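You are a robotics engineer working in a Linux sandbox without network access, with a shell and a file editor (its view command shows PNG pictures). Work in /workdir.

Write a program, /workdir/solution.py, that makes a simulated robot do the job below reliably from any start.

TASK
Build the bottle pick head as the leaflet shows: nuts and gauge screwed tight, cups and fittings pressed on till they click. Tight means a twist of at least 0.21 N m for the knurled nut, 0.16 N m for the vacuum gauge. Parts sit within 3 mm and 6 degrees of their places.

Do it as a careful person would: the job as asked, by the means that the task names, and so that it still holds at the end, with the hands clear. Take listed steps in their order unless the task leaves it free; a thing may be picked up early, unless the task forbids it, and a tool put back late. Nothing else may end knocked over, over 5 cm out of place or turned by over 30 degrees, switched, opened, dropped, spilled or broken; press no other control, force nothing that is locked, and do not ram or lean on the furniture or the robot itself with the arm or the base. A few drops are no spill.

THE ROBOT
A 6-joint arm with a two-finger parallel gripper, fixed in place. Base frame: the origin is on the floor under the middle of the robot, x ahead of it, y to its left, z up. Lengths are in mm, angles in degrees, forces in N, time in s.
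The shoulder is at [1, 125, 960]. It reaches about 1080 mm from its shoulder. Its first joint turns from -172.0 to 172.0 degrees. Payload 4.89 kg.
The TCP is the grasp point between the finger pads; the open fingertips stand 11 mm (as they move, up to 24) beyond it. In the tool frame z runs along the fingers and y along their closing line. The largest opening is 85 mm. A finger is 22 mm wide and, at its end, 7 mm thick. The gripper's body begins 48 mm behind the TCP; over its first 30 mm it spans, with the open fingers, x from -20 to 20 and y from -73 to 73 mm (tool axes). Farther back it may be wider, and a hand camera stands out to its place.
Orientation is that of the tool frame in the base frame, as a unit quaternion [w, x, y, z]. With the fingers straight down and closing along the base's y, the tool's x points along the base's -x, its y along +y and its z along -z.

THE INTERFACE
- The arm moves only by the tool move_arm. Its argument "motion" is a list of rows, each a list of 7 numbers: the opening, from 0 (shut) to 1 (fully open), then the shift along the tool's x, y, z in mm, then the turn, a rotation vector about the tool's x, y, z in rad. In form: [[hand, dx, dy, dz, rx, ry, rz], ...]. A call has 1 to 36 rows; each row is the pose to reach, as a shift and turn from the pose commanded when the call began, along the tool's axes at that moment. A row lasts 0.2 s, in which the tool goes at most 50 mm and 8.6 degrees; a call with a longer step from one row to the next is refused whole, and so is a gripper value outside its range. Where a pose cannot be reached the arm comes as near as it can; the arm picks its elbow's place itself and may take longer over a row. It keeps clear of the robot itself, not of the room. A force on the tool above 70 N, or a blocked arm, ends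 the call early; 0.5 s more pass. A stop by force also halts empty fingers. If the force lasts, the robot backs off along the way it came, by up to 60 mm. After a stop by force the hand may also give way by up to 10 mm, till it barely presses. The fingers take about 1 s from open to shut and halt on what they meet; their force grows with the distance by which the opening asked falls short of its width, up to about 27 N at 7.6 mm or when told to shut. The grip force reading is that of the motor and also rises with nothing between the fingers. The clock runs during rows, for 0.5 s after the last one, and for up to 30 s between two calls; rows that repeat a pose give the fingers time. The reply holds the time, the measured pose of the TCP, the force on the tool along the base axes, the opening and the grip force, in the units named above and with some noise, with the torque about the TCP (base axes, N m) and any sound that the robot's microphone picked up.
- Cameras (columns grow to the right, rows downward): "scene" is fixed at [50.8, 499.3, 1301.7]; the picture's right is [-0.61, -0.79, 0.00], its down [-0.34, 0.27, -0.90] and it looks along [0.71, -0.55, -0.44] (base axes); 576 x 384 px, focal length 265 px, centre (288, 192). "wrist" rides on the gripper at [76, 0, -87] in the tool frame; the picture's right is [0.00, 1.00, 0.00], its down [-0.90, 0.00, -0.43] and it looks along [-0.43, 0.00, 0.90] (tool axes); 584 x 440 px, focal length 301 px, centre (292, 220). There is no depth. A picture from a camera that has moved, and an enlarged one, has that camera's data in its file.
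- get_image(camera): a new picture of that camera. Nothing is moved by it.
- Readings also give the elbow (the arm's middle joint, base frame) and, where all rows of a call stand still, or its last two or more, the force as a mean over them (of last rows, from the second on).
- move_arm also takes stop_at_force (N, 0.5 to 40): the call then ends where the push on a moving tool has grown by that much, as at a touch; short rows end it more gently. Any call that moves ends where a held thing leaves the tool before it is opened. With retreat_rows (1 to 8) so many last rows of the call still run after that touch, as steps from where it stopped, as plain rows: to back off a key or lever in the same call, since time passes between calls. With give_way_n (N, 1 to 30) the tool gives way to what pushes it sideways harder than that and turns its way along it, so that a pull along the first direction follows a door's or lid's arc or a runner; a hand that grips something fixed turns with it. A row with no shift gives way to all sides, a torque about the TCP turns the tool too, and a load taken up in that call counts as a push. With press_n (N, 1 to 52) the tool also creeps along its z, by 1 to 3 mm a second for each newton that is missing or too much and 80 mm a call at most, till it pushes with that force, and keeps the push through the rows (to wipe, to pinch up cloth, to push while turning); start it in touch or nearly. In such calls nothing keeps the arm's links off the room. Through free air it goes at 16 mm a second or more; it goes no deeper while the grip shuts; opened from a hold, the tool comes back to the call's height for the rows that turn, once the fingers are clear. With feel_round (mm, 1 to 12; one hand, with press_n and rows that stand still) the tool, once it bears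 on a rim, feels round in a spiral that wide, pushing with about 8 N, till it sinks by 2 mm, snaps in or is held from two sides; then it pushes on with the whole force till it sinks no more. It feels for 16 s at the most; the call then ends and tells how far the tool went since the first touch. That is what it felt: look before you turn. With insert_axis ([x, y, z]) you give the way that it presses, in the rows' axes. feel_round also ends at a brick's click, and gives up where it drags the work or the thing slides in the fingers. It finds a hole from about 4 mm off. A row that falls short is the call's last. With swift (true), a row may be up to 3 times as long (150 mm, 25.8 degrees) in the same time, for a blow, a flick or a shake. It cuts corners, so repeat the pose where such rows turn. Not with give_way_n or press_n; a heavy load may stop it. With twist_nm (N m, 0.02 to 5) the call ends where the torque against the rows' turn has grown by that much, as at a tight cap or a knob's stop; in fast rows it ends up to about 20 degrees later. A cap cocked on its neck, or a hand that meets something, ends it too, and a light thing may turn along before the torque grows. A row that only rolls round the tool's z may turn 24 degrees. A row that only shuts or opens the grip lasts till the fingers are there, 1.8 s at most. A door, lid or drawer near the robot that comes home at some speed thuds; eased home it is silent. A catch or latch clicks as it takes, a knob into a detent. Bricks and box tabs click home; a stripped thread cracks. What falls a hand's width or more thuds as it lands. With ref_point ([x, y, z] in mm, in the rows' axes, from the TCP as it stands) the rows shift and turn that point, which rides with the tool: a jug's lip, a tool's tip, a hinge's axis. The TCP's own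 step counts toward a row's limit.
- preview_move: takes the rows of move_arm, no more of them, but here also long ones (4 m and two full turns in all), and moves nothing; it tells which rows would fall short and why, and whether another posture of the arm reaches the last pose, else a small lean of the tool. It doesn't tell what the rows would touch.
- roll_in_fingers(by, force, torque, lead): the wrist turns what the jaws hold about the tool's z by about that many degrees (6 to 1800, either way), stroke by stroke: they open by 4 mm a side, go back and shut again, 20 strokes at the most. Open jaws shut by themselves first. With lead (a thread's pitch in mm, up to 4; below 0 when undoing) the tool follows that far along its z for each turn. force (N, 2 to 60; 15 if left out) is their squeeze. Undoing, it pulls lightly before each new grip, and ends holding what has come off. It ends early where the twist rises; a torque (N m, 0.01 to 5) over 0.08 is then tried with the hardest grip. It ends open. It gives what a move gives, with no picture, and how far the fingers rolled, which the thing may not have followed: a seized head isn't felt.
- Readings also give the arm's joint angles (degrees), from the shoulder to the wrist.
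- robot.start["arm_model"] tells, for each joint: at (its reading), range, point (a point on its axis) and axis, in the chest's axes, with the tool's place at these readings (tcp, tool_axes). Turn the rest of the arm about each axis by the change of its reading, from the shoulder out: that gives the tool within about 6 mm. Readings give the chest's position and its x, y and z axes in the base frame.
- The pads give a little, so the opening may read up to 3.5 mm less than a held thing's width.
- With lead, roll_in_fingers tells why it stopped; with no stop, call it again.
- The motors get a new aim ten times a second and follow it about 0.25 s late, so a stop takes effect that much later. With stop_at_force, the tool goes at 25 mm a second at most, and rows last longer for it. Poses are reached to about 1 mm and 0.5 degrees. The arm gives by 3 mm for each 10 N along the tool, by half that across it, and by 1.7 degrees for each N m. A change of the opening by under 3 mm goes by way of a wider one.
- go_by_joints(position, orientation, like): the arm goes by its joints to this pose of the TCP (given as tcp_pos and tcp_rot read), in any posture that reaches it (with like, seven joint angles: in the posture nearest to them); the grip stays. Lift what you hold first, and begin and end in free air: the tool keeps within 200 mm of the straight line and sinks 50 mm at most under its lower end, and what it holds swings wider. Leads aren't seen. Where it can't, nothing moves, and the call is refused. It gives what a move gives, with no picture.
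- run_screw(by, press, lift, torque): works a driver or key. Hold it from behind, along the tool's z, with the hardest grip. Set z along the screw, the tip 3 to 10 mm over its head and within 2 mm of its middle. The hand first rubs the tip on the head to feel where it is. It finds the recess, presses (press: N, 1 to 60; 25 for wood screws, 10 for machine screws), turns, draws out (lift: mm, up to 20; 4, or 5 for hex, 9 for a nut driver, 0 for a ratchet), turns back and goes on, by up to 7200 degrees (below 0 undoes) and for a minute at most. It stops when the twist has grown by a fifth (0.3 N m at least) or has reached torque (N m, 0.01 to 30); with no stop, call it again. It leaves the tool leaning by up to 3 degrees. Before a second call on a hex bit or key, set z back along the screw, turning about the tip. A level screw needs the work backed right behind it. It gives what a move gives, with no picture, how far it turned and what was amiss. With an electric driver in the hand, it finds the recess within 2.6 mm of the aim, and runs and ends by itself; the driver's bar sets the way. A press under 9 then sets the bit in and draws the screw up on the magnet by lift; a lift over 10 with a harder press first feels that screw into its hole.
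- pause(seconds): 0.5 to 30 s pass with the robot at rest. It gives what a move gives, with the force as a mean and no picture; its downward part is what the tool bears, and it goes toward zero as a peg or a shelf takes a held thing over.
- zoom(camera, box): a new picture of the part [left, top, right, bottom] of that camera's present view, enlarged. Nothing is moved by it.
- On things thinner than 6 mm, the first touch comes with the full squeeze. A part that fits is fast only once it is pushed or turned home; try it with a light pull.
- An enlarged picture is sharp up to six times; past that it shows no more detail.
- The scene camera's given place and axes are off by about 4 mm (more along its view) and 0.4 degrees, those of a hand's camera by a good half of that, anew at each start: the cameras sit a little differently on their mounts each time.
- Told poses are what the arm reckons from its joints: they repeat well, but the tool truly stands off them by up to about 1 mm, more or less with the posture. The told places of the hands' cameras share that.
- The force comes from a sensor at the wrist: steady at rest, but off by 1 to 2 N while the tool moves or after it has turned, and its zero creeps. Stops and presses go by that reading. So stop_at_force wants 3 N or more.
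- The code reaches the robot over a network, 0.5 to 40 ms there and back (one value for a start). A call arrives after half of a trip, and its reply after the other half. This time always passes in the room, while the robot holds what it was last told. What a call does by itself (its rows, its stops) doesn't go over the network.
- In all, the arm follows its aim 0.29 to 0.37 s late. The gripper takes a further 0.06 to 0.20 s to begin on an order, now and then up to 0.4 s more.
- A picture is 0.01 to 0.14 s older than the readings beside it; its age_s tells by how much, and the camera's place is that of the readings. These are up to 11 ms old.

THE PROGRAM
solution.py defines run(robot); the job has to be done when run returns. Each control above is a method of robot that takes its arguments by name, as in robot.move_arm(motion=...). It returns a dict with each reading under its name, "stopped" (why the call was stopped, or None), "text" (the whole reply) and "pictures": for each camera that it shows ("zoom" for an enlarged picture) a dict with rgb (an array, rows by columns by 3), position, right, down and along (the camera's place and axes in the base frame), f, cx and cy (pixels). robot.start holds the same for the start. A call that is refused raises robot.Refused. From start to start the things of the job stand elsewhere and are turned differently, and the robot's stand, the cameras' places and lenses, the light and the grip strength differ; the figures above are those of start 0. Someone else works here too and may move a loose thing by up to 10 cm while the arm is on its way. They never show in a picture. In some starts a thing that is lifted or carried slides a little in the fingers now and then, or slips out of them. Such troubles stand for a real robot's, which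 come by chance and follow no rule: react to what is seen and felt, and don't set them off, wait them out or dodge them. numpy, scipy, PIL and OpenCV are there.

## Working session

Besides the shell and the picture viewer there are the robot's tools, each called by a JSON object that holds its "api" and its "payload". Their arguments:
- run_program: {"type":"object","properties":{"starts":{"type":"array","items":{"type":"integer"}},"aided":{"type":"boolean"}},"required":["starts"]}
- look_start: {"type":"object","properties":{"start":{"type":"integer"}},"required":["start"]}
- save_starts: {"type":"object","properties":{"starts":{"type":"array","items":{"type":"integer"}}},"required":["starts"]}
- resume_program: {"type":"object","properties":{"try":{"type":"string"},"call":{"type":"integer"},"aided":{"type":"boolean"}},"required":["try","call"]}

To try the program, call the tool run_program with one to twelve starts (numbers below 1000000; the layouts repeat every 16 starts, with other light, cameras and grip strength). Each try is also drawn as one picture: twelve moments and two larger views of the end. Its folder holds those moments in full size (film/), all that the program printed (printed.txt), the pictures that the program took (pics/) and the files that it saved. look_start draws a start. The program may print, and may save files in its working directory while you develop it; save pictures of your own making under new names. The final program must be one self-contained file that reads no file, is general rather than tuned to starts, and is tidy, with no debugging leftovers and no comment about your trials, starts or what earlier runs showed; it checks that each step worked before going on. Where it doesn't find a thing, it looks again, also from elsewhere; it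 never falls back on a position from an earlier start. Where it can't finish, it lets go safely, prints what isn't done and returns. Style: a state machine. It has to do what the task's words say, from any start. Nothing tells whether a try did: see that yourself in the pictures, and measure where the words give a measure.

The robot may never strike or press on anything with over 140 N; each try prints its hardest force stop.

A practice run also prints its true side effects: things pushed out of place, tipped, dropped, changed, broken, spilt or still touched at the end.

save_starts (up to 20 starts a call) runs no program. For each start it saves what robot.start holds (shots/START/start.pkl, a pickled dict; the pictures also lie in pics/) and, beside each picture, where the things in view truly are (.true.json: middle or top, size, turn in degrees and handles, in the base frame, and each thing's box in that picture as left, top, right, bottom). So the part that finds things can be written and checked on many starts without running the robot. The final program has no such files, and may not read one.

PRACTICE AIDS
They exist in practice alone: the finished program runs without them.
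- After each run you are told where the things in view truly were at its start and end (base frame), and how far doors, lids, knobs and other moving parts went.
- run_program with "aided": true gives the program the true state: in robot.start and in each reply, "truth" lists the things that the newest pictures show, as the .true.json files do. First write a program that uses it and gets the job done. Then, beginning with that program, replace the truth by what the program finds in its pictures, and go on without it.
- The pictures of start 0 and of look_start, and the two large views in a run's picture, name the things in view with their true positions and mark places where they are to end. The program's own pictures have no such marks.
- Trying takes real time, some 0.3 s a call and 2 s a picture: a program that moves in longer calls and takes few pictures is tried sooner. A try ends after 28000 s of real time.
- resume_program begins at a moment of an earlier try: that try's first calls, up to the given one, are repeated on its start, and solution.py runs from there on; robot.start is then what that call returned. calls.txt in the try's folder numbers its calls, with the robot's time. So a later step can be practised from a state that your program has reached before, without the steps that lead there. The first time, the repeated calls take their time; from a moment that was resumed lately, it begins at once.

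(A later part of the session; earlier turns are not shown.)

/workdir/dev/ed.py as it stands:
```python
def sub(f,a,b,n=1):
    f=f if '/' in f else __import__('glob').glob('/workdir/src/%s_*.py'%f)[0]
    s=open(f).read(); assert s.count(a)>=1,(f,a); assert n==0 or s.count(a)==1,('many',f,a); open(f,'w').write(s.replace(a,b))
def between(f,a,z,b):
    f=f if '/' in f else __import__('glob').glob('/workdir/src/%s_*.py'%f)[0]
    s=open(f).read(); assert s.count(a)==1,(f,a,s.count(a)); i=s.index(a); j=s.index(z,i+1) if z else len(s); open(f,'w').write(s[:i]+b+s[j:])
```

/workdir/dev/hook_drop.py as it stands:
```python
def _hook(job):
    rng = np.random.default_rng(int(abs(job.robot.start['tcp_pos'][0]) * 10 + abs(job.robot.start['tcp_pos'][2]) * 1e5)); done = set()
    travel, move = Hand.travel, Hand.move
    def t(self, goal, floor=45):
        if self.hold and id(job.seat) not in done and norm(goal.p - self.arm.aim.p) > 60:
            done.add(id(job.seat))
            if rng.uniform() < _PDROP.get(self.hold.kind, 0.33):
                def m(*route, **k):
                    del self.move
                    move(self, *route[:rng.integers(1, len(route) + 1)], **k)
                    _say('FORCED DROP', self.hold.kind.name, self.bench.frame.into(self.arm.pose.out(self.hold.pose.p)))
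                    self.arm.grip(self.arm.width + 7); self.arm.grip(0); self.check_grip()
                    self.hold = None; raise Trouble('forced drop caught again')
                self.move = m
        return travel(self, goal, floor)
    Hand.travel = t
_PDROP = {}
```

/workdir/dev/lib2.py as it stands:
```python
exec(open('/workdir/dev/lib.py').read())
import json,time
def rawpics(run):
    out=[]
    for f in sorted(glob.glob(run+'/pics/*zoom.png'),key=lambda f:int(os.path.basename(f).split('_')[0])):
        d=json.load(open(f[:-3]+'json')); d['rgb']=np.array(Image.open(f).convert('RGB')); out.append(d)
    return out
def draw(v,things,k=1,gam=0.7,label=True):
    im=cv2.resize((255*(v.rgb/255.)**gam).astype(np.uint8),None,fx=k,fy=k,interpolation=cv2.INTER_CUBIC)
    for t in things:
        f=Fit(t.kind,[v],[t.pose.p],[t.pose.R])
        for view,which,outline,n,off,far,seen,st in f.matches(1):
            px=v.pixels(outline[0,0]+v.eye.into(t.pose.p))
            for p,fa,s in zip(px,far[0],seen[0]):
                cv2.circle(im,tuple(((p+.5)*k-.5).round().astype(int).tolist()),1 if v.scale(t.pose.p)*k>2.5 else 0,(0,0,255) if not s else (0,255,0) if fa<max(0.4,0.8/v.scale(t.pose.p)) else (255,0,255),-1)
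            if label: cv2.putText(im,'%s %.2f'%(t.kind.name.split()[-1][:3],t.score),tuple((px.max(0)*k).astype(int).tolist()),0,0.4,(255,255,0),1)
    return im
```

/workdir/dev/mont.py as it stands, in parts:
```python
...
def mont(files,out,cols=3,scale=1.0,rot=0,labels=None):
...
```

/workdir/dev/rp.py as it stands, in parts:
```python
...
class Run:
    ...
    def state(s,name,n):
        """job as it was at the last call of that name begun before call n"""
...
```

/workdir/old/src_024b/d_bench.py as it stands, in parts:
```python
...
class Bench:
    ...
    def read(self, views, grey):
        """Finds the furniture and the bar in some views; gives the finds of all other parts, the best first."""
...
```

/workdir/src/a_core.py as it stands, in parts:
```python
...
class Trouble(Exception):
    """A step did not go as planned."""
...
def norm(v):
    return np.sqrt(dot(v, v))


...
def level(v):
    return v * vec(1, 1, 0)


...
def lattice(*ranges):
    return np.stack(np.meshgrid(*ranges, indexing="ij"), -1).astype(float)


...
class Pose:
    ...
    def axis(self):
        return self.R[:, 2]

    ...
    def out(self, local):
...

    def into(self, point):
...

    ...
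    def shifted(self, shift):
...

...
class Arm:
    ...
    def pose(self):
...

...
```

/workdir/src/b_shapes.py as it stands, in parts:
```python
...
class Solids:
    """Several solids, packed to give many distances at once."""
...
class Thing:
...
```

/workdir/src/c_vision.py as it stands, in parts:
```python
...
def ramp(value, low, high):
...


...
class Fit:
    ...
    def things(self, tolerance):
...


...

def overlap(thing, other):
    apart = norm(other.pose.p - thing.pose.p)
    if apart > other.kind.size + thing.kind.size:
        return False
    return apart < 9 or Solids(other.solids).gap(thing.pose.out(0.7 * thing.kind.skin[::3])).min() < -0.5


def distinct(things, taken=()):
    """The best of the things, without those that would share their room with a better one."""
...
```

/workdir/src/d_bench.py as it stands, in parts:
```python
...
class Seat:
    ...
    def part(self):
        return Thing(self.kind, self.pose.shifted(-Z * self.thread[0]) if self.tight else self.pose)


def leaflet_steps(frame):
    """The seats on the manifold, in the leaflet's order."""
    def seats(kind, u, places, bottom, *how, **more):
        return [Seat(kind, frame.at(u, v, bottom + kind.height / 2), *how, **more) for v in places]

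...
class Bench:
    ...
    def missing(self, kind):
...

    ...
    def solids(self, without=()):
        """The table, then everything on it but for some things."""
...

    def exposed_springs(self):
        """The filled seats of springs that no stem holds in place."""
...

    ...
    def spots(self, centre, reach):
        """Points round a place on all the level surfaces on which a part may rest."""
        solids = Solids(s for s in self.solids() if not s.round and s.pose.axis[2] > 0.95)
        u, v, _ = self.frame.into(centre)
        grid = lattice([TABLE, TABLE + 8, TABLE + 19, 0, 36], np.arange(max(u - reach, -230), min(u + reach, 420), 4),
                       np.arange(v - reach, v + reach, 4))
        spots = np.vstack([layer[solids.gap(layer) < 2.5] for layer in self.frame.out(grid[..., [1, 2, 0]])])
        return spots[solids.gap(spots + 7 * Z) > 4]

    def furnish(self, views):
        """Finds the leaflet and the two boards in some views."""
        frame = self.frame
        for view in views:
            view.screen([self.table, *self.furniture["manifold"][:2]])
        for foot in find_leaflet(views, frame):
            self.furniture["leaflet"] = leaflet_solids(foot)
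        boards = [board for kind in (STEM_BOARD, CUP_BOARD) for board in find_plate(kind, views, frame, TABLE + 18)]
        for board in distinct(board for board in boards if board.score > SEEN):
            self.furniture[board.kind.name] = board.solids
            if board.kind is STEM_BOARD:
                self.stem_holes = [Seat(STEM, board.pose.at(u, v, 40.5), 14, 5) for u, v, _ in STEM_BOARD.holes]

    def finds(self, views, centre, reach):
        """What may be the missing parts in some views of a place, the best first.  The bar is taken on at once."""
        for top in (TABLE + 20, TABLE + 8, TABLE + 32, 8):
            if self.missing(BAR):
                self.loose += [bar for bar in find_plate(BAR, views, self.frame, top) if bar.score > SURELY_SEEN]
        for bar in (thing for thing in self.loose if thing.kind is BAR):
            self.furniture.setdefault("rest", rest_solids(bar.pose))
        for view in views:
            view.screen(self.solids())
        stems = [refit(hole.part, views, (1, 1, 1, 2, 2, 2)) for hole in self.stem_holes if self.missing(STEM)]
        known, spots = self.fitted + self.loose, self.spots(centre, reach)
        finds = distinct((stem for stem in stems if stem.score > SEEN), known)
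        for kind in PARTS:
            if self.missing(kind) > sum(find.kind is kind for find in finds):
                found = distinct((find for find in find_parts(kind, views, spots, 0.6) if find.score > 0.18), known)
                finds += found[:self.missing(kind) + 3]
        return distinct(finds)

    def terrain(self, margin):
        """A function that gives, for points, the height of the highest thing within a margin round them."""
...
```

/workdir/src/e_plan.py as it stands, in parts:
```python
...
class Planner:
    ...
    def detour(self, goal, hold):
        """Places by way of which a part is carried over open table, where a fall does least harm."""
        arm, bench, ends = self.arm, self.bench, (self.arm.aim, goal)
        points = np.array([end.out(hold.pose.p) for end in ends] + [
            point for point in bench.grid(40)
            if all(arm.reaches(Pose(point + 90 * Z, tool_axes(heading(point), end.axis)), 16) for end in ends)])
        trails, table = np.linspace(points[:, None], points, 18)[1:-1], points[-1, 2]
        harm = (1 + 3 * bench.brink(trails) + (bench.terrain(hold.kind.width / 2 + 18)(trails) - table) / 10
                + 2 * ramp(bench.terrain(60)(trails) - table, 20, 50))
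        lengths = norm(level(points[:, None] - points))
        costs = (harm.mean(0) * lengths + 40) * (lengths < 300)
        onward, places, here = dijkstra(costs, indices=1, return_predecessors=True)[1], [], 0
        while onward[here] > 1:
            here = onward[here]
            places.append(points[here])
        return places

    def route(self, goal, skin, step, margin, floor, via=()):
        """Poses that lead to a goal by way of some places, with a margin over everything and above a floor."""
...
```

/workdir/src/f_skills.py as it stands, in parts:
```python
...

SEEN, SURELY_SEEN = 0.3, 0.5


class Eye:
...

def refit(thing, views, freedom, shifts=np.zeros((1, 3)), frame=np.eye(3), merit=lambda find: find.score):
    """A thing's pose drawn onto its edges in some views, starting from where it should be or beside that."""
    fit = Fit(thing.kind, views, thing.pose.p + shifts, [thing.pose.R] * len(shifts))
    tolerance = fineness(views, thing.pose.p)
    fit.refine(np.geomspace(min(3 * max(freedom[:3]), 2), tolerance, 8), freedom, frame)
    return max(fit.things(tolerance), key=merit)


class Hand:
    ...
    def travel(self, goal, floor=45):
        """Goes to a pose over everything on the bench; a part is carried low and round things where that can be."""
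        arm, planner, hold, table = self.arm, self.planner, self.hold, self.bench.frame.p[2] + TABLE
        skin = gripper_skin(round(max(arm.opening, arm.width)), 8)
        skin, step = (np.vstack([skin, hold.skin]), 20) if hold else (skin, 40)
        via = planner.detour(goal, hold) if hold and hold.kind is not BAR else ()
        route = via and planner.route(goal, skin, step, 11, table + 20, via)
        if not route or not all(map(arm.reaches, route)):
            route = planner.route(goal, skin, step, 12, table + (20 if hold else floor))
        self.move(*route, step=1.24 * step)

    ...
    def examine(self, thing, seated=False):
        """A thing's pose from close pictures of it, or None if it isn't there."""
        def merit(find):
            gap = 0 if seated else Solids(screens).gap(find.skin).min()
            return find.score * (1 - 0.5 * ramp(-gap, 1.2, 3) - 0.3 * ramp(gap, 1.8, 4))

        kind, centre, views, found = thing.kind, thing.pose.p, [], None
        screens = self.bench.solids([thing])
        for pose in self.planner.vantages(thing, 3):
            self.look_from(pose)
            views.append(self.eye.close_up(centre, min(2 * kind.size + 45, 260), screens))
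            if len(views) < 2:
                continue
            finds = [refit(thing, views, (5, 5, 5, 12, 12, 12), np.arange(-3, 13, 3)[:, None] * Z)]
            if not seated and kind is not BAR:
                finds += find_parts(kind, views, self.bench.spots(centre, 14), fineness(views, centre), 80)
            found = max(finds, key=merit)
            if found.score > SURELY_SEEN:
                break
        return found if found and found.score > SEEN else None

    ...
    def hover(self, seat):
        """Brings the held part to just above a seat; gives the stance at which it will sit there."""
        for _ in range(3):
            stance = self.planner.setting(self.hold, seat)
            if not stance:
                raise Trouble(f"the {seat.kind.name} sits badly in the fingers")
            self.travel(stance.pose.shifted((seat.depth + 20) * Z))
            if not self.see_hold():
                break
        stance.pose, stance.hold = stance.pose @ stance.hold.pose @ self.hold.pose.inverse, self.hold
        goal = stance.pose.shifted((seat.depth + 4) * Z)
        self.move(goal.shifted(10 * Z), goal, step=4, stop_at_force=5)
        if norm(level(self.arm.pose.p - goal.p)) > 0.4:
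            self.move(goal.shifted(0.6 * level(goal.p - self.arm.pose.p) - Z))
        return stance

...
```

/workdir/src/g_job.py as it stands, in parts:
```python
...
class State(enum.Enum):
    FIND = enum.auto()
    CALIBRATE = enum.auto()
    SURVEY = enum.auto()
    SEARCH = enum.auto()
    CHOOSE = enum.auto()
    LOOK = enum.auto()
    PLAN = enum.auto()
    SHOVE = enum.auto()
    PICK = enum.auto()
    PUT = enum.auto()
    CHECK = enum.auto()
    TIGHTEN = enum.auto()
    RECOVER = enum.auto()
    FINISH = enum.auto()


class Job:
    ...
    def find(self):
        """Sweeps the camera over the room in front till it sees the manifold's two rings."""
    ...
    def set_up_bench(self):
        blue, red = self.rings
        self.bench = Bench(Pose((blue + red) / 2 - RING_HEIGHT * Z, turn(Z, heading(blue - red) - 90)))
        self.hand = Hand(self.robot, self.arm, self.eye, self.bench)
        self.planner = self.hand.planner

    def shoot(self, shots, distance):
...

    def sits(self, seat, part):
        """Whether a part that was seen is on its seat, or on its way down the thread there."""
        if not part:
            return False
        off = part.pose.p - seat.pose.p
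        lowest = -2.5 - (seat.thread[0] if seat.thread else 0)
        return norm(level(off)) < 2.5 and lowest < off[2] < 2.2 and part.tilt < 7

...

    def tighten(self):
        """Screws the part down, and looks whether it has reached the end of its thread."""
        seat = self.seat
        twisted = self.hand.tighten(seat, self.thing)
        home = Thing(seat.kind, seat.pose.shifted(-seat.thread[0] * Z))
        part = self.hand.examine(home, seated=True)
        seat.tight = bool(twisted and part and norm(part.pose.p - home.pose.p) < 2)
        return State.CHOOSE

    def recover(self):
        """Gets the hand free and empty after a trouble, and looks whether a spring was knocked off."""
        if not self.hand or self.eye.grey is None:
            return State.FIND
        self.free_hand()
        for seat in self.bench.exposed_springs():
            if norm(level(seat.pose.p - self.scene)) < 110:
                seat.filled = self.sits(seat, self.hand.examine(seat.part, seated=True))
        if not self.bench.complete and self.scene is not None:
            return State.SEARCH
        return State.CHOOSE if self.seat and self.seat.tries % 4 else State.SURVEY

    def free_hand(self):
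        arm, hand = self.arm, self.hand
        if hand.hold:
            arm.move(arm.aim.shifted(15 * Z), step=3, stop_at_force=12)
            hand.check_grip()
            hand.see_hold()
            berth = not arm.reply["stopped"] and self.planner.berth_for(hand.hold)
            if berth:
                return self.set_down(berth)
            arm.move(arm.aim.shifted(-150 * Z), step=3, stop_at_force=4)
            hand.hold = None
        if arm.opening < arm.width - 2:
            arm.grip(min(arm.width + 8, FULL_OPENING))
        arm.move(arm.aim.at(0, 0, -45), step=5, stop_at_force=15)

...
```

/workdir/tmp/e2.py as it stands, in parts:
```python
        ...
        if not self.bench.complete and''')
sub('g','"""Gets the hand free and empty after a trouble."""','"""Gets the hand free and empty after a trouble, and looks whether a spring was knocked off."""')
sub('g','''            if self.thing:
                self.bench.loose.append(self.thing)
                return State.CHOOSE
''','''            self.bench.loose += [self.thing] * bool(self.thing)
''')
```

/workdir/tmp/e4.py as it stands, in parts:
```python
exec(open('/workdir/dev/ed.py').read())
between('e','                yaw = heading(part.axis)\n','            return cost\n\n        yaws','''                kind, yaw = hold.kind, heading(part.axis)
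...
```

```bash
cd /workdir; for s in 85 90 91 92 93 80 99 94; do echo "== $s"; ./lg $s 0 9999 400 | grep -E "FORCED|SEARCH|SHOVE|survey" | sed -E 's/survey.*MISSING/survey MISSING/; s/\.[0-9]( |\])/\1/g; s/FORCED DROP [a-z]+/DROP/; s/\. / /g' | cut -c1-110; done
```

```text
== 85
#56 survey bar [-114 0 -35] tilt 1 s0.76; sleeve [-161 167 -37] tilt 0 s0.82; nut [166 298 -45] tilt 1 s0.80; 
#80 SEARCH [8 244 20.]: sleeve [-68 339 -42] tilt 90 s0.64; sleeve [74 126 -36] tilt 75 s0.31 
#110 DROP sleeve [-56 358 -6]
#125 SEARCH [-56 358 11.]: sleeve [-56 355 -43.] tilt 90 s0.62 
#211 DROP spring [-139 256 -20.]
#226 SEARCH [-139 256 0.]: spring [-140 258 -39] tilt 1 s0.71; spring [-20 85 -36] tilt 86 s0.32 
#297 DROP stem [136 199 23]
#312 SEARCH [136 200 67.]: stem [136 199 -6] tilt 0 s0.65; stem [281 106 -10.] tilt 154 s0.31; stem [302 118 -
#569 SEARCH [-50 -0 63.]: 
#707 DROP cup [49 78 103]
#722 SEARCH [37 76 122.]: 
#782 survey MISSING {'suction cup'} (35s)
#817 SEARCH [51 78 123.]: 
#881 survey MISSING {'suction cup'} (39s)
#914 DROP cup [62 24 105]
#929 SEARCH [62 24 125.]: cup [198 -31 -36] tilt 180 s0.65 
#989 survey MISSING {'suction cup'} (27s)
#1104 survey MISSING {'suction cup'} (29s)
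#1164 survey MISSING {'suction cup'} (31s)
#1224 survey MISSING {'suction cup'} (32s)
#1288 survey MISSING {'suction cup'} (33s)
== 90
#67 survey bar [-110 -13 -36] tilt 0 s0.71; sleeve [-8 236 -20] tilt 1 s0.71; sleeve [138 365 -38] tilt 0 s0.6
#77 DROP sleeve [-7 236 11]
#92 SEARCH [-7 236 33.]: sleeve [-8 236 -20] tilt 0 s0.77; sleeve [74 86 15] tilt 62 s0.22; sleeve [-16 148 -3
#197 SEARCH [119 251 -40.]: spring [126 155 -39] tilt 1 s0.68; spring [-25 85 -31] tilt 50 s0.33; spring [76 8
#207 DROP spring [83 -6 21]
#230 SEARCH [84 -6 42.]: spring [165 -43 -45] tilt 89 s0.58; spring [-26 -79 -36] tilt 87 s0.41; spring [-26 7
#298 DROP spring [-109 159 -9]
#313 SEARCH [-109 159 10.]: spring [-109 159 -40] tilt 0 s0.61; spring [-19 61 -36] tilt 88 s0.19 
#342 DROP stem [137 152 13]
#358 SEARCH [138 153 57.]: stem [138 153 -6] tilt 0 s0.66; stem [-0 84 1] tilt 167 s0.41; stem [38 66 45] tilt
#389 DROP stem [169 219 14.]
#405 SEARCH [169 220 57.]: stem [169 219 -6] tilt 0 s0.70; stem [54 144 42] tilt 25 s0.25; stem [55 66 45] til
#502 DROP nut [69 126 66]
#517 SEARCH [69 126 89.]: nut [100 101 -45] tilt 1 s0.55; nut [81 92 -31] tilt 75 s0.27; nut [78 66 -28] tilt 
#561 DROP nut [101 -112 54]
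#576 SEARCH [102 -113 77.]: nut [178 -26 -45] tilt 7 s0.70; nut [-7 -161 -38] tilt 80 s0.22; nut [76 -101 -37]
#678 DROP cup [-41 -490 -15]
#693 SEARCH [-30 -484 -6.]: cup [-79 -510 -37] tilt 180 s0.71 
#767 SEARCH [88 -3 -26.]: fitting [131 25 -43] tilt 91 s0.49; fitting [33 19 53] tilt 27 s0.23; fitting [66 -2
== 91
#68 survey bar [-89 -111 -36] tilt 1 s0.76; sleeve [-103 206 -38.] tilt 1 s0.80; nut [-160 -30 -45] tilt 2 s0.
#118 DROP spring [33 68 32]
#133 SEARCH [35 69 59.]: spring [33 68 12] tilt 1 s0.74; spring [-26 -77 -36] tilt 80 s0.28; spring [78 -61 -3
#202 DROP spring [201 360 -20]
#217 SEARCH [200 360 -0.]: spring [198 357 -39] tilt 1 s0.65 
#298 DROP stem [137 222 13]
#314 SEARCH [138 223 56.]: stem [138 222 -6] tilt 0 s0.60; stem [271 53 -9] tilt 23 s0.29; stem [259 193 -20] 
#367 DROP stem [209 124 15.]
#383 SEARCH [209 125 58.]: stem [209 125 -6] tilt 0 s0.56; stem [314 291 -6.] tilt 174 s0.31; stem [258 17 -5]
#414 DROP bar [37 -10 94]
#429 SEARCH [37 -11 110.]: (6s)
#453 SEARCH [26 7 108.]: (5s)
#485 DROP nut [-118 51 -25]
#500 SEARCH [-118 52 -4.]: nut [-117 51 -45] tilt 1 s0.78; nut [-21 -103 -36] tilt 129 s0.25; nut [-20 106 -38
#637 DROP cup [80 -52 94]
#652 SEARCH [80 -53 115.]: cup [167 -81 -36] tilt 179 s0.57 
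#699 DROP cup [32 -86 95.]
#714 SEARCH [33 -87 115.]: cup [-140 -236 -35] tilt 23 s0.20 
#757 SEARCH [160 110 -36.]: cup [161 111 -35.] tilt 92 s0.41 
== 92
#60 survey bar [-91 58 -37] tilt 0 s0.66; sleeve [-70 433 -20.] tilt 1 s0.76; nut [-139 254 -45] tilt 1 s0.76;
#70 DROP sleeve [49 140 81.]
#85 SEARCH [49 141 103.]: sleeve [49 140 13] tilt 1 s0.85; sleeve [85 100 -35] tilt 67 s0.27; sleeve [76 61 -2
#128 SEARCH [211 -42 4.]: sleeve [211 17 -38] tilt 0 s0.73; sleeve [70 -162 -42] tilt 86 s0.32; sleeve [73 79 
#262 DROP stem [49 77 87]
#291 SEARCH [50 78 130.]: stem [51 79 2] tilt 2 s0.30; spring [-22 -72 -36] tilt 79 s0.29; stem [4 -85 -0] til
#391 survey bar [-91 58 -37] tilt 1 s0.69; nut [-161 -49 -46] tilt 1 s0.77; nut [-138 254 -45] tilt 1 s0.75; f
#420 SEARCH [-27 -78 -37.]: spring [49 78 12] tilt 68 s0.48; spring [81 55 -30] tilt 40 s0.21; spring [-24 -78
#447 SEARCH [50 79 12.]: spring [-23 78 -36.] tilt 80 s0.29; spring [49 79 9] tilt 7 s0.28; spring [83 67 -31.
#476 SEARCH [-24 78 -39.]: spring [50 78 9] tilt 7 s0.35; spring [77 55 -36] tilt 83 s0.24; spring [-24 -81 -3
#550 survey bar [-91 58 -37] tilt 1 s0.69; nut [-138 254 -45] tilt 1 s0.78; nut [-161 -50 -46] tilt 2 s0.76; f
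#579 SEARCH [-26 -78 -37.]: spring [56 79 12] tilt 66 s0.44; spring [-24 -78 -36] tilt 75 s0.24; spring [81 -7
#606 SEARCH [56 80 12.]: spring [-26 80 -36] tilt 75 s0.34; spring [50 78 9] tilt 4 s0.28; spring [79 57 -36] 
#793 survey bar [-91 58 -37] tilt 0 s0.70; nut [-139 254 -45] tilt 1 s0.78; nut [-161 -49 -46] tilt 1 s0.77; f
#820 SEARCH [-24 -78 -38.]: spring [49 78 12] tilt 69 s0.44; stem [1 85 2] tilt 168 s0.37; stem [70 83 2] tilt
#1002 survey bar [-91 58 -37] tilt 0 s0.68; nut [-161 -49 -46] tilt 1 s0.75; nut [-138 254 -45] tilt 1 s0.73; 
#1164 survey bar [-91 58 -37] tilt 0 s0.67; nut [-138 254 -45] tilt 1 s0.75; nut [-161 -49 -46] tilt 1 s0.72; 
#1214 survey bar [-91 58 -37.] tilt 0 s0.69; nut [-139 254 -45] tilt 2 s0.77; nut [-161 -49 -46] tilt 1 s0.76;
== 93
#95 survey bar [-123 22 -37] tilt 1 s0.70; sleeve [-99 323 -38] tilt 0 s0.78; sleeve [168 125 -40] tilt 0 s0.7
#125 DROP sleeve [-32 -57 25]
#140 SEARCH [-32 -57 47.]: sleeve [-46 -59 -43] tilt 89 s0.65; sleeve [-16 -147 -35] tilt 67 s0.20; sleeve [-1
#203 DROP spring [111 168 18]
#222 SEARCH [111 169 39.]: spring [112 168 -38] tilt 2 s0.63; spring [-25 83 -31] tilt 59 s0.35; spring [78 73
#295 DROP stem [106 88 56]
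#318 SEARCH [107 88 100.]: stem [106 88 -6] tilt 0 s0.66; stem [273 94 -10] tilt 155 s0.30; stem [0 85 -2] til
#348 DROP stem [102 51 57]
#371 SEARCH [102 51 101.]: stem [103 51 -6] tilt 0 s0.63; stem [0 84 -0] tilt 151 s0.33; stem [262 -104 -9] ti
#403 DROP stem [139 297 22]
#418 SEARCH [139 298 66.]: stem [139 298 -6] tilt 0 s0.59; stem [52 148 42] tilt 26 s0.29; stem [277 128 -9] t
#473 DROP bar [-123 21 -4]
#488 SEARCH [-124 22 11.]: 
#520 DROP nut [79 157 62]
#535 SEARCH [79 157 85.]: nut [125 146 -49] tilt 2 s0.65; nut [81 102 -39] tilt 82 s0.28; nut [78 63 -29] tilt
#631 DROP cup [193 -29 -17]
#646 SEARCH [194 -29 6.]: cup [195 -25 -38] tilt 55 s0.67 
#685 SEARCH [-93 -71 -37.]: cup [-95 -47 -36] tilt 88 s0.66 
#695 DROP cup [-72 -78 0]
#710 SEARCH [-73 -78 21.]: cup [-72 -76 -37] tilt 2 s0.68 
#774 SEARCH [59 -454 -37.]: cup [23 -487 -36] tilt 87 s0.67 
#827 DROP air fitting [-103 -117 -12]
#842 SEARCH [-103 -117 13.]: fitting [-102 -117 -34] tilt 2 s0.71; fitting [49 -58 52.] tilt 109 s0.22; fittin
#872 DROP gauge [96 3 101.]
#887 SEARCH [102 5 132.]: gauge [108 3 -37] tilt 55 s0.52 (7s)
== 80
#60 survey bar [-137 38 -36] tilt 1 s0.74; nut [-72 38 -45] tilt 0 s0.79; sleeve [166 315 -38] tilt 1 s0.74; s
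#166 DROP spring [147 162 -20]
#181 SEARCH [147 163 -0.]: spring [147 162 -39] tilt 0 s0.70; spring [74 57 -31] tilt 70 s0.22 
#250 DROP stem [123 269 21.]
#265 SEARCH [119 267 63.]: stem [123 269 -6] tilt 0 s0.69; stem [284 100 -20] tilt 127 s0.27; stem [261 134 -1
#362 DROP nut [70 140 66.]
#377 SEARCH [70 140 88.]: nut [234 212 -39.] tilt 91 s0.54; nut [81 102 -39] tilt 83 s0.24; nut [188 -30 -43] 
#492 DROP cup [156 -271 -17]
#507 SEARCH [156 -271 2.]: cup [165 -277 -37] tilt 0 s0.64 
#537 DROP cup [69 -469 -17]
#552 SEARCH [68 -482 5.]: cup [71 -489 -36] tilt 88 s0.59 
#638 DROP air fitting [-70 58 -11]
#653 SEARCH [-70 59 14.]: fitting [-70 58 -34] tilt 1 s0.65; fitting [39 -90 44] tilt 93 s0.25; fitting [41 -1
#683 DROP gauge [37 -8 120]
#698 SEARCH [37 -8 147.]: gauge [62 125 20] tilt 97 s0.23; gauge [74 76 -24.] tilt 94 s0.18 (7s)
#777 survey MISSING {'vacuum gauge'} (56s)
#843 survey MISSING {'vacuum gauge'} (54s)
#923 survey MISSING {'vacuum gauge'} (60s)
#989 survey MISSING {'vacuum gauge'} (51s)
== 99
#66 survey bar [-115 0 -36.] tilt 1 s0.71; sleeve [-129 208 -38.] tilt 0 s0.73; cup [-177 -198 -37] tilt 1 s0.
#95 DROP sleeve [-50 -1 26]
#110 SEARCH [-51 -1 48.]: sleeve [-50 -1 -38] tilt 1 s0.72; sleeve [-14 -103 -41] tilt 88 s0.37; sleeve [-16 -
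#179 DROP spring [19 186 22]
#194 SEARCH [19 186 43.]: spring [9 172 -39] tilt 1 s0.60; spring [-26 78 -38] tilt 90 s0.39; spring [78 79 -3
#243 DROP stem [142 182 14]
#259 SEARCH [143 183 57.]: stem [142 183 -6] tilt 0 s0.56; stem [305 99 -6] tilt 167 s0.30; stem [309 112 -7] 
#373 DROP nut [172 55 -24]
#388 SEARCH [173 56 -3.]: nut [172 55 -45.] tilt 2 s0.66; nut [58 -99 9] tilt 22 s0.21; nut [55 -65 13] tilt 9
#433 DROP nut [135 423 -24]
#448 SEARCH [135 424 -3.]: nut [134 422 -45] tilt 2 s0.61 
#513 DROP cup [-70 -62 15]
#528 SEARCH [-70 -63 35.]: cup [-123 -70 -37] tilt 15 s0.38 
#606 survey MISSING {'suction cup'} (31s)
#718 survey MISSING {'suction cup'} (42s)
#790 survey MISSING {'suction cup'} (36s)
#862 survey MISSING {'suction cup'} (37s)
#934 survey MISSING {'suction cup'} (40s)
== 94
#56 survey bar [-129 9 -35] tilt 0 s0.78; nut [-73 181 -44] tilt 0 s0.79; sleeve [149 107 -37] tilt 0 s0.75; s
#86 DROP sleeve [138 205 -17]
#101 SEARCH [136 205 4.]: sleeve [138 205 -37] tilt 0 s0.86; sleeve [72 74 -29] tilt 68 s0.35; sleeve [72 57 -
#169 DROP spring [-52 166 -15.]
#184 SEARCH [-53 167 5.]: spring [-49 184 -44] tilt 89 s0.55; spring [-24 77 -39.] tilt 87 s0.24; spring [-23 
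#356 DROP bar [49 -0 94]
#371 SEARCH [49 -1 111.]: (6s)
#435 survey MISSING {'keeper bar'} (46s)
#499 survey MISSING {'keeper bar'} (43s)
#563 survey MISSING {'keeper bar'} (41s)
#627 survey MISSING {'keeper bar'} (37s)
```

```bash
cd /workdir && ./lg 85 312 420 150 | cut -c1-150 | head -40; echo; ./lg 85 535 590 150; echo; ./lg 91 425 470 150
```

```text
#312 SEARCH [136. 200. 67.]: stem [136.1 199.9 -6.5] tilt 0 s0.65; stem [281.8 106. -10.] tilt 154 s0.31; stem [302.8 118.6 -8.7] tilt 155 s0.27; stem
#316 examine stem [136.1 199.9 -6.5] tilt 0 s0.65 -> [-0.1 0.2 -0.5] tilt 0 s0.54 
#316 PLAN stem [136.1 200.2 -7.] tilt 0 s0.54 cost 0.1 lean 0 hold [0. 0. 43.1] slant 0 open 25 -> SEAT 
#323 hold slid=False [0.4 0. 42.9] slant 0.0 | still s0.08 | other s0.23 [2.5 0.1 19.5] 1 
#324 > move stop_=5 | row 3: touch | F [-0.7, 0.0, -0.3] w 7.6 
#325 TROUBLE put the arm did not get where it should (stopped in row 3: the force on the tool changed by as much as was asked; the commanded pose now 
#327 hold slid=False [0.4 0. 42.9] slant 0.0 | still s0.10 | other s0.21 [-12. 0.2 -7.5] 2 
#329 hold slid=True [-3.1 -0.1 57.1] slant 24.0 | still s0.09 | other s0.30 [-3.5 -0. 14.1] 24 
#331 hold slid=False [-3.1 -0.2 57.1] slant 23.8 | still s0.21 | other s0.25 [-0.4 0.1 -0.5] 1 
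#332 > move stop_=5 | row 6: touch | F [0.0, 0.7, 0.5] w 7.6 
#335 > move stop_=3.5 | row 9: touch | F [0.1, -0.6, -0.4] w 7.6 
#336 lower False off [-0.3 -1.3 5.5] lean 24 
#340 hold slid=False [-3. -0.3 57.1] slant 24.1 | still s0.18 | other s0.26 [-7.6 -0. 3.7] 10 
#343 > move stop_=3.5 | row 10: touch | F [0.3, -0.2, 0.2] w 7.6 
#344 lower False off [1.4 -2.4 4.6] lean 24 
#347 hold slid=False [-2.9 -0.4 57.1] slant 24.9 | still s0.28 | other s0.27 [0.1 0. -0.2] 0 
#349 > move stop_=3.5 | row 3: touch | F [0.5, 0.5, 1.2] w 7.6 
#350 lower False off [0.3 0.1 18.] lean 25 
#352 TROUBLE recover the cup stem does not go home
#354 hold slid=False [-2.8 -0.3 57.1] slant 24.8 | still s0.28 | other s0.32 [-4.1 0.1 0.] 9 
#356 hold slid=True [-10.4 -0.3 64.4] slant 13.8 | still s0.13 | other s0.28 [-7.7 0.2 7.3] 11 
#358 hold slid=False [-10.4 -0.2 64.4] slant 14.3 | still s0.28 | other s0.33 [3.7 0.1 -7.7] 2 
#360 lower False off [-0.2 -0.2 -4.7] lean 14 
#363 hold slid=False [-10.4 -0.2 64.4] slant 14.8 | still s0.35 | other s0.42 [3.6 0.1 -7.3] 1 
#366 > move stop_=3.5 | row 15: touch | F [0.3, 0.0, -0.1] w 7.6 
#366 lower False off [-0.1 -0. -4.6] lean 15 
#369 hold slid=False [-10.4 -0.2 64.4] slant 15.1 | still s0.29 | other s0.35 [1.9 -0. -3.4] 13 
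#371 lower False off [-0. 0.4 -4.6] lean 15 
#372 TROUBLE recover the cup stem does not go home
#374 hold slid=False [-10.4 -0.2 64.4] slant 15.0 | still s0.33 | other s0.34 [0.4 0. -0.9] 0 
#376 hold slid=False [-10.4 -0.2 64.4] slant 15.0 | still s0.32 | other s0.33 [0.4 -0. -0.8] 0 
#378 lower False off [0.2 -0.2 -4.7] lean 15 
#382 hold slid=False [-10.4 -0.3 64.4] slant 15.0 | still s0.31 | other s0.37 [1.7 -0. -3.1] 13 
#384 > move stop_=3.5 | row 16: touch | F [-0.2, 0.2, 0.8] w 7.6 
#384 lower False off [0.4 0.3 -4.6] lean 15 
#388 hold slid=False [-10.5 -0.4 64.4] slant 15.1 | still s0.36 | other s0.40 [2.3 0.1 -4.7] 1 
#390 > move stop_=3.5 | row 16: touch | F [-0.3, 0.3, 0.2] w 7.6 
#390 lower False off [0.1 -0.2 -4.6] lean 15 
#391 TROUBLE recover the cup stem does not go home
#393 hold slid=False [-10.4 -0.4 64.4] slant 15.1 | still s0.35 | other s0.40 [2.4 0.1 -4.7] 1 

#536 hold slid=False [-0.2 -0.2 42.6] slant 0.2 | still s0.43 | other s0.42 [-0.1 -0. 0.2] 0 
#539 > move stop_=3.5 | row 31: touch | F [-0.5, -0.3, 0.2] w 12.0 
#539 lower True off [0.2 -0.3 -0.3] lean 0 
#545 examine stem [50. -78. 23.5] tilt 0 s0.00 -> [0.4 -0.4 -0.6] tilt 0 s0.51 
#549 examine bar [-114.8 0.2 -35.9] tilt 1 s0.76 -> [-0.3 -0.3 0.] tilt 0 s0.66 
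#549 PLAN bar [-115.1 -0.1 -35.9] tilt 0 s0.66 cost 0.5 lean 0 hold [0. 0. 15.9] slant 0 open 41 -> SEAT 
#555 > move | row 8: the held thing left the tool; the commanded pose is now the measured one | F [-0.1, -0.1, -0.7] w 0.0 
#556 TROUBLE put the keeper bar slipped out of the fingers
#569 SEARCH [-50. -0. 63.]: 
#573 examine bar [-92.2 -3.9 -40.9] tilt 2 s0.76 -> [-0. -0.1 0.1] tilt 3 s0.59 
#573 PLAN cup [-52.7 -50.9 -36.6] tilt 180 s0.61 first (8s)
#577 examine cup [-52.7 -50.9 -36.6] tilt 180 s0.61 -> [0.4 -0. -0.5] tilt 180 s0.73 
#577 PLAN cup [-52.3 -50.9 -37.] tilt 180 s0.73 cost 7.2 lean 0 hold [3. 0. 11.3] slant 180 open 46 -> cup [150. -130. -37.2] tilt 180 s0.00 (11s)
#584 hold slid=False [3.2 -0.1 11.6] slant 179.9 | still s0.64 | other s0.65 [-0.1 -0. 0.2] 0 
#587 > move stop_=3.5 | row 7: touch | F [0.3, 0.2, 0.5] w 31.9 
#587 lower True off [-0.1 0.7 0.1] lean 0 

#429 SEARCH [37. -11. 110.]: (6s)
#433 examine bar [0.2 -10.9 3.8] tilt 0 s0.76 -> [-0.4 -0.4 0.6] tilt 0 s0.62 
#433 PLAN bar [-0.2 -11.3 4.4] tilt 0 s0.62 cost 9.6 lean 0 hold [-12. 0. 21.9] slant 0 open 41 -> SEAT 
#439 > move | row 9: the held thing left the tool; the commanded pose is now the measured one | F [-0.7, 0.1, 0.0] w 0.0 
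#440 TROUBLE put the keeper bar slipped out of the fingers
#453 SEARCH [26. 7. 108.]: (5s)
#457 examine bar [-1.1 -8.6 3.8] tilt 0 s0.75 -> [-0.4 -0.2 0.6] tilt 0 s0.60 
#457 PLAN bar [-1.5 -8.7 4.4] tilt 0 s0.60 cost 13.2 lean 0 hold [-12. 0. 21.9] slant 0 open 35 -> SEAT 
#464 hold slid=False [-11.2 0.1 21.3] slant 0.2 | still s0.42 | other s0.48 [0.3 -0. -0.1] 0 
#467 > move stop_=3.5 | row 30: touch | F [0.3, 0.3, 0.5] w 28.1 
#467 lower True off [0.4 0.3 0.6] lean 0 
```

```bash
cd /workdir && ./lg 85 783 812 150; echo; ./lg 91 714 765 150; echo; ./lg 93 646 690 150;  ./lg 93 735 780 150; echo; ./lg 90 735 775 150
```

```text
#786 examine cup [90.1 -312.9 -19.1] tilt 1 s0.60 -> [-0.5 -0.1 0.2] tilt 0 s0.70 
#786 PLAN cup [89.7 -313. -19.] tilt 0 s0.70 cost 1.5 lean 0 hold [0. 0. 20.] slant 0 open 46 -> SEAT 
#793 hold slid=True [-3.7 -0. 20.2] slant 14.4 | still s0.28 | other s0.45 [-4.1 -0.1 0.3] 15 
#795 hold slid=False [-3.8 -0.1 20.2] slant 14.7 | still s0.40 | other s0.40 [-0.1 -0. -0.9] 6 
#796 > move stop_=5 | row 3: touch | F [-0.1, 0.0, -0.4] w 31.9 
#797 > move | None | thud F [0.1, 0.3, -0.5] w 31.9 
#797 TROUBLE put the arm did not get where it should (stopped in row 3: the force on the tool changed by as much as was asked; the commanded pose now 
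#798 > move stop_=12 | None | thud, thud, thud, thud F [-0.3, -0.2, -0.1] w 31.9 
#799 hold slid=False [-3.9 -0.1 20.2] slant 14.8 | still s0.42 | other s0.44 [1.5 0. -3.5] 12 
#801 hold slid=False [-3.9 -0.1 20.2] slant 15.1 | still s0.42 | other s0.46 [1.3 0. -3.] 11 
#803 > move stop_=3.5 | row 8: touch | F [-0.1, 0.1, 0.6] w 31.9 
#803 lower True off [-0.1 0.3 -0.] lean 15 

#714 SEARCH [33. -87. 115.]: cup [-140.2 -236. -35.5] tilt 23 s0.20 
#720 examine cup [-140.2 -236. -35.5] tilt 23 s0.20 -> [0.9 1.3 5.3] tilt 123 s0.33 
#726 examine cup [-139.3 -234.8 -30.2] tilt 123 s0.33 -> [0.2 -0. 0.] tilt 123 s0.32 
#726 PLAN cup [-139.1 -234.8 -30.2] tilt 123 s0.32 cost 3.7 lean 23 hold [-3.4 0. 14.7] slant 105 open 46 -> cup [160. 110. -35.5] tilt 88 s0.00 (13s)
#734 hold slid=False [-3.6 0.1 14.7] slant 103.4 | still s0.36 | other s0.37 [-0. 0. 0.1] 1 
#736 > move stop_=3.5 | row 7: touch | F [0.6, 0.1, 0.7] w 32.5 
#736 lower True off [0.2 -0.3 0.3] lean 15 
#744 examine cup [160. 110. -35.5] tilt 88 s0.00 -> None 
#744 TROUBLE look the suction cup is no longer where it was
#757 SEARCH [160. 110. -36.]: cup [161.7 111.3 -35.] tilt 92 s0.41 
#761 examine cup [161.7 111.3 -35.] tilt 92 s0.41 -> [6.8 12.2 -0.4] tilt 88 s0.69 
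#765 examine cup [168.5 123.5 -35.4] tilt 88 s0.69 -> [-0.1 0. -0.2] tilt 88 s0.74 
#765 PLAN cup [168.4 123.5 -35.6] tilt 88 s0.74 cost 11.0 lean 45 hold [1.3 0. 24.1] slant 45 open 46 -> SEAT 

#646 SEARCH [194. -29. 6.]: cup [195. -25.6 -38.6] tilt 55 s0.67 
#650 examine cup [195. -25.6 -38.6] tilt 55 s0.67 -> [-0.5 -0. 0.8] tilt 56 s0.65 
#650 PLAN cup [194.5 -25.6 -37.8] tilt 56 s0.65 cost 4.4 lean 11 hold [4.7 0. 21.1] slant 45 open 46 -> SEAT 
#657 hold slid=False [4.9 0.1 21.] slant 44.8 | still s0.46 | other s0.46 [0.1 -0. -0.2] 0 
#660 > move press=12 feel_=2 | row 5: it sank and bears again, or is held from two sides; the commanded pose is now the m | snap F [-0.5, -0.7, 1.7] w
#660 lower True off [-0. 0.3 0.4] lean 45 
#666 examine cup [50. 78. 75.8] tilt 0 s0.00 -> [0.3 0.6 0.1] tilt 0 s0.65 
#672 examine cup [-93.2 -71. -36.6] tilt 87 s0.57 -> None 
#672 TROUBLE look the suction cup is no longer where it was
#685 SEARCH [-93. -71. -37.]: cup [-95.4 -47.2 -36.5] tilt 88 s0.66 
#689 examine cup [-88.9 -190. -37.9] tilt 1 s0.63 -> [0. -0.2 0.8] tilt 0 s0.65 
#689 PLAN cup [-88.9 -190.2 -37.1] tilt 0 s0.65 cost 1.6 lean 0 hold [0. 0. 20.] slant 0 open 46 -> SEAT 
#740 hold slid=False [-1. 0.1 23.8] slant 44.1 | still s0.39 | other s0.39 [0.2 0. -0.3] 0 
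#742 > move press=12 feel_=2 | row 5: it sank and bears again, or is held from two sides; the commanded pose is now the m | snap F [1.0, 0.8, 2.1] w 3
#742 lower True off [0. -0.8 0.3] lean 44 
#748 examine cup [50. -26. 75.8] tilt 0 s0.00 -> [0.3 -0.1 0.2] tilt 0 s0.63 
#752 examine cup [59.8 -454.4 -38.1] tilt 2 s0.59 -> [-0.7 0. 1.3] tilt 0 s0.69 
#752 PLAN cup [59.1 -454.4 -36.8] tilt 0 s0.69 cost 1.6 lean 0 hold [0. 0. 20.] slant 0 open 46 -> SEAT 
#754 TROUBLE pick the suction cup seems to have moved
#761 examine cup [59.1 -454.4 -36.8] tilt 0 s0.69 -> None 
#761 TROUBLE look the suction cup is no longer where it was
#774 SEARCH [59. -454. -37.]: cup [23.8 -487.7 -36.5] tilt 87 s0.67 
#778 examine cup [23.8 -487.7 -36.5] tilt 87 s0.67 -> [-0.1 -0.1 0.6] tilt 88 s0.71 
#778 PLAN cup [23.7 -487.8 -35.9] tilt 88 s0.71 cost 6.9 lean 43 hold [-4.7 0. 22.6] slant 45 open 46 -> SEAT 

#739 hold slid=False [-0.3 -0.1 26.] slant 0.4 | still s0.50 | other s0.50 [0.5 0.1 -0.8] 0 
#742 > move press=18 feel_=2 | row 5: it sank and bears again, or is held from two sides; the commanded pose is now the m | snap F [0.3, -0.9, 0.8] w 
#742 lower True off [-0.2 -0.1 -0.] lean 0 
#748 examine fitting [-0. -85. 7.] tilt 0 s0.00 -> [-0.3 -0.1 -0.] tilt 1 s0.70 
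#754 examine fitting [88.5 -3.1 -26.3] tilt 4 s0.55 -> None 
#754 TROUBLE look the blue air fitting is no longer where it was
#767 SEARCH [88. -3. -26.]: fitting [131. 25. -43.7] tilt 91 s0.49; fitting [33.8 19.4 53.2] tilt 27 s0.23; fitting [66.6 -26.8 55.5] tilt 3 s0.22; fi
#773 examine fitting [131. 25. -43.7] tilt 91 s0.49 -> [-0.1 0. 0.3] tilt 91 s0.51 
#773 PLAN fitting [130.9 25. -43.5] tilt 91 s0.51 cost 5.6 lean 16 hold [4.7 0. 24.1] slant 75 open 30 -> fitting [160. 170. -43.] tilt 90 s0.00 
```

```bash
cd /workdir && ./lg 99 528 545 150; cat > tmp/t29.py <<'E'
exec(open('/workdir/dev/rp.py').read())
R=Run(int(sys.argv[1])); job,a,k=R.state('examine',int(sys.argv[2])); job.hand.look_from=lambda *a,**k:0
_fp=find_parts; F=[]
def find_parts(*a): r=_fp(*a); F[:]=r; return r
r=job.hand.examine(*a,**k); fr=job.bench.frame
print([(fr.into(t.pose.p).round(1).tolist(),round(t.tilt),round(t.score,2)) for t in F[:4]], r and (r.tilt,r.score))
mont([draw(v,[r] if r else F[:1]) for v in R.views],'/workdir/tmp/m.png',3,0.7)
E
python tmp/t29.py 99 529
```

```text
#528 SEARCH [-70. -63. 35.]: cup [-123.5 -70. -37.1] tilt 15 s0.38 
#534 examine cup [-123.5 -70. -37.1] tilt 15 s0.38 -> None 
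[([-128.3, -63.8, -31.0], 119, np.float64(0.11)), ([-127.9, -68.8, -30.9], 148, np.float64(0.1)), ([-128.9, -65.2, -38.2], 61, np.float64(0.1)), ([-128.8, -67.8, -30.5], 118, np.float64(0.09))] None
```

View /workdir/tmp/m.png

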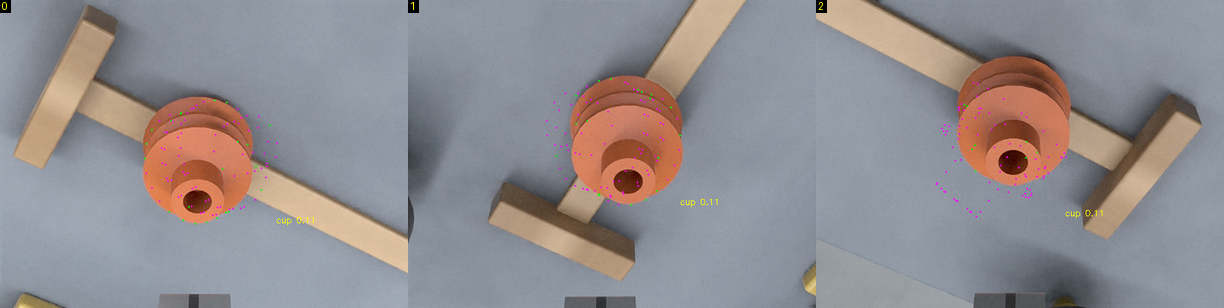

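```bash
cd /workdir && cat > tmp/e5.py <<'E'
exec(open('/workdir/dev/ed.py').read())
between('d','''        solids = Solids(s for s in self.solids() if not s.round and''','    def furnish','''        solids, (u, v, _), spots = self.solids(), self.frame.into(centre), []
        grid = lattice(np.arange(max(u - reach, -230), min(u + reach, 420), 4), np.arange(v - reach, v + reach, 4), [0])
        grid = level(self.frame.out(grid.reshape(-1, 3)))
        for solid in (solid for solid in solids if solid.pose.axis[2] > 0.95):
            layer = grid + (solid.pose.p[2] + solid.half[2]) * Z
            spots.append(layer[Solids([solid]).gap(layer) < 2.5])
        spots = np.vstack(spots)
        return spots[Solids(solid for solid in solids if not solid.round).gap(spots + 7 * Z) > 4]

''')
sub('d','''        known, spots = self.fitted + self.loose, self.spots(centre, reach)
''','''        known, spots, solids = self.fitted + self.loose, self.spots(centre, reach), Solids(self.solids())
''')
sub('d','''                found = distinct((find for find in find_parts(kind, views, spots, 0.6) if find.score > 0.18), known)
                finds += found[:self.missing(kind) + 3]
''','''                found = [Thing(kind, find.pose, merit(find, solids)) for find in find_parts(kind, views, spots, 0.6)]
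                finds += distinct((find for find in found if find.score > 0.17), known)[:self.missing(kind) + 3]
''')
sub('c','''def overlap(thing, other):''','''def merit(find, solids):
    """A find's score, lessened if it would float or be sunk in something."""
    gap = solids.gap(find.skin).min()
    return find.score * (1 - 0.4 * ramp(-gap, 1.2, 4) - 0.3 * ramp(gap, 1.8, 4))


def overlap(thing, other):''')
between('f','        def merit(find):\n','        kind, centre, views','')
sub('f','found = max(finds, key=merit)','found = max(finds, key=lambda find, solids=Solids(screens): merit(find, solids))')
sub('f','merit=lambda find: find.score):','rank=lambda find: find.score):')
sub('f','return max(fit.things(tolerance), key=merit)','return max(fit.things(tolerance), key=rank)')
sub('e','(bench.terrain(hold.kind.width / 2 + 18)(trails) - table) / 10','((bench.terrain(hold.kind.width / 2 + 18)(trails) - table) / 22) ** 2')
between('g','    def sits(self','    def tighten(self','''    def inspect(self, seat):
        """Looks whether a part sits on a seat; one that is there but does not sit right counts as loose."""
        self.thing = self.hand.examine(seat.part, seated=True)
        seat.filled = bool(self.thing and seat.holds(self.thing))
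        if self.thing and not seat.filled:
            self.bench.loose.append(self.thing)

    def check(self):
        self.scene = self.seat.pose.p
        self.inspect(self.seat)
        if not self.seat.filled:
            raise Trouble(f"the {self.seat.kind.name} did not stay on its seat")
        return State.CHOOSE if self.seat.done else State.TIGHTEN

''')
sub('d','''        return Thing(self.kind, self.pose.shifted(-Z * self.thread[0]) if self.tight else self.pose)
''','''        return Thing(self.kind, self.pose.shifted(-Z * self.thread[0]) if self.tight else self.pose)

    def holds(self, part):
        """Whether a part that was seen is on this seat, or on its way down the thread here."""
        off, lowest = part.pose.p - self.pose.p, -2.5 - (self.thread[0] if self.thread else 0)
        return norm(level(off)) < 2.5 and lowest < off[2] < 2.2 and part.tilt < 7
''')
between('g','''        """Gets the hand free and empty after''','    def free_hand','''        """Gets the hand free and empty after a trouble."""
        if not self.hand or self.eye.grey is None:
            return State.FIND
        self.free_hand()
        return State.REVIEW if self.seat else State.SURVEY

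    def review(self):
        """Looks whether a lost part has fallen onto a seat, or a spring off one."""
        bench = self.bench
        for seat in bench.seats:
            if not seat.filled and bench.missing(seat.kind) > 0 and norm(level(seat.pose.p - self.scene)) < 35:
                self.inspect(seat)
        for seat in bench.exposed_springs():
            if norm(level(seat.pose.p - self.scene)) < 110:
                self.inspect(seat)
        if not bench.complete:
            return State.SEARCH
        return State.CHOOSE if self.seat.tries % 4 else State.SURVEY

''')
sub('g','''    FINISH = enum.auto()''','''    REVIEW = enum.auto()
    FINISH = enum.auto()''')
sub('g','''        self.planner = self.hand.planner
''','''        self.planner, self.scene = self.hand.planner, self.bench.frame.p
''')
sub('f','route = via and planner.route(goal, skin, step, 11, table + 20, via)','route = via and planner.route(goal, skin, step, 12, table + CARRY_HEIGHT, via)')
sub('f','table + (20 if hold else floor)','table + (CARRY_HEIGHT if hold else floor)')
sub('f','SEEN, SURELY_SEEN = 0.3, 0.5\n','SEEN, SURELY_SEEN = 0.3, 0.5\nCARRY_HEIGHT = 22\n')
sub('f','(seat.depth + 20)','(seat.depth + CARRY_HEIGHT)')
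E
python tmp/e5.py; python tmp/t29.py 99 529; ./lg 66 0 9999 | grep "slid=True"; for s in 85 90 91 92 93 80 99 94 64 65 70 71 72 79 84; do ./lg $s 0 9999 | grep -E "hold slid" | awk -v s=$s '{for(i=1;i<=NF;i++) if($i=="still") v=substr($(i+1),2)+0} (v<0.25||/slid=True/)&&n++<4{print s,$0}'; done
```

```text
[([-118.1, -66.3, -33.3], 180, np.float64(0.75)), ([-118.1, -66.3, -33.3], 180, np.float64(0.75)), ([-119.5, -64.3, -34.1], 7, np.float64(0.25)), ([-120.7, -67.7, -32.3], 33, np.float64(0.25))] (np.float64(179.81711736513196), np.float64(0.7524301303338919))
#293 hold slid=True [4.8 0.1 44.2] slant 16.0 | still s0.18 | other s0.34 [-0.1 0. 2.8] 1 
#373 hold slid=True [-18.7 0.1 20.1] slant 7.8 | still s0.07 | other s0.16 [-16.6 0. -2.8] 37 
#375 hold slid=True [-1.6 0.1 22.1] slant 44.7 | still s0.05 | other s0.37 [17.1 0. 2.] 37 
#377 hold slid=True [-18.4 0.1 21.5] slant 4.6 | still s0.07 | other s0.16 [-16.8 0. -0.7] 40 
85 #323 hold slid=False [0.4 0. 42.9] slant 0.0 | still s0.08 | other s0.23 [2.5 0.1 19.5] 1 
85 #327 hold slid=False [0.4 0. 42.9] slant 0.0 | still s0.10 | other s0.21 [-12. 0.2 -7.5] 2 
85 #329 hold slid=True [-3.1 -0.1 57.1] slant 24.0 | still s0.09 | other s0.30 [-3.5 -0. 14.1] 24 
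85 #331 hold slid=False [-3.1 -0.2 57.1] slant 23.8 | still s0.21 | other s0.25 [-0.4 0.1 -0.5] 1 
90 #720 hold slid=False [2. 0.1 21.3] slant 45.4 | still s0.21 | other s0.39 [1.2 -0.1 -0.7] 1 
91 #680 hold slid=False [5.2 0.1 22.9] slant 44.3 | still s0.23 | other s0.47 [-0.8 0. -1.] 0 
92 #179 hold slid=True [3.7 0. 17.2] slant 0.6 | still s0.43 | other s0.60 [0.4 -0. -3.1] 1 
93 #786 hold slid=True [-5.1 0.1 24.7] slant 39.0 | still s0.22 | other s0.46 [-0.3 -0. 2.4] 6 
80 #339 hold slid=True [1.4 0. 15.4] slant 0.8 | still s0.17 | other s0.42 [1.1 -0. -0.1] 1 
65 #369 hold slid=False [-0.3 0.1 16.4] slant 0.1 | still s0.22 | other s0.36 [0.8 -0.1 -1.8] 0 
65 #518 hold slid=False [-1.4 -0. 16.7] slant 135.0 | still s0.13 | other s0.14 [0.7 0. -0.8] 0 
65 #534 hold slid=False [5. -0. 22.9] slant 45.0 | still s0.11 | other s0.11 [0.3 -0. -0.6] 0 
70 #596 hold slid=False [5.5 -0. 25.] slant 28.6 | still s0.18 | other s0.19 [0.7 0. -1.] 0 
71 #267 hold slid=True [-0.4 0. 55.3] slant 0.2 | still s0.06 | other s0.42 [-0. 0. 11.8] 0 
71 #330 hold slid=False [-0.2 0.1 15.5] slant 0.2 | still s0.22 | other s0.37 [1.4 -0.1 -1.3] 0 
72 #125 hold slid=True [-3.1 -0.1 26.9] slant 58.3 | still s0.42 | other s0.57 [-0.1 0. 3.5] 1 
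72 #404 hold slid=False [4.8 -0. 22.9] slant 45.0 | still s0.08 | other s0.10 [-3.1 -0.1 4.2] 22 
72 #527 hold slid=False [4.5 0. 22.3] slant 45.0 | still s0.09 | other s0.12 [-1.5 0.1 1.6] 7 
79 #124 hold slid=False [-5.9 0. 23.5] slant 30.1 | still s0.23 | other s0.28 [-2.4 -0.1 2.3] 35 
79 #602 hold slid=False [-1.6 0. 16.3] slant 135.0 | still s0.15 | other s0.14 [0.5 -0. -0.2] 1 
79 #618 hold slid=False [4.2 0. 22.4] slant 45.0 | still s0.07 | other s0.11 [-0.6 -0. -2.4] 2 
84 #172 hold slid=False [-6.3 -0.1 23.] slant 29.9 | still s0.19 | other s0.24 [-0. -0. -1.1] 32 
84 #226 hold slid=True [0.2 -0.1 23.9] slant 1.8 | still s0.39 | other s0.52 [-0.5 -0.1 3.9] 1 
```

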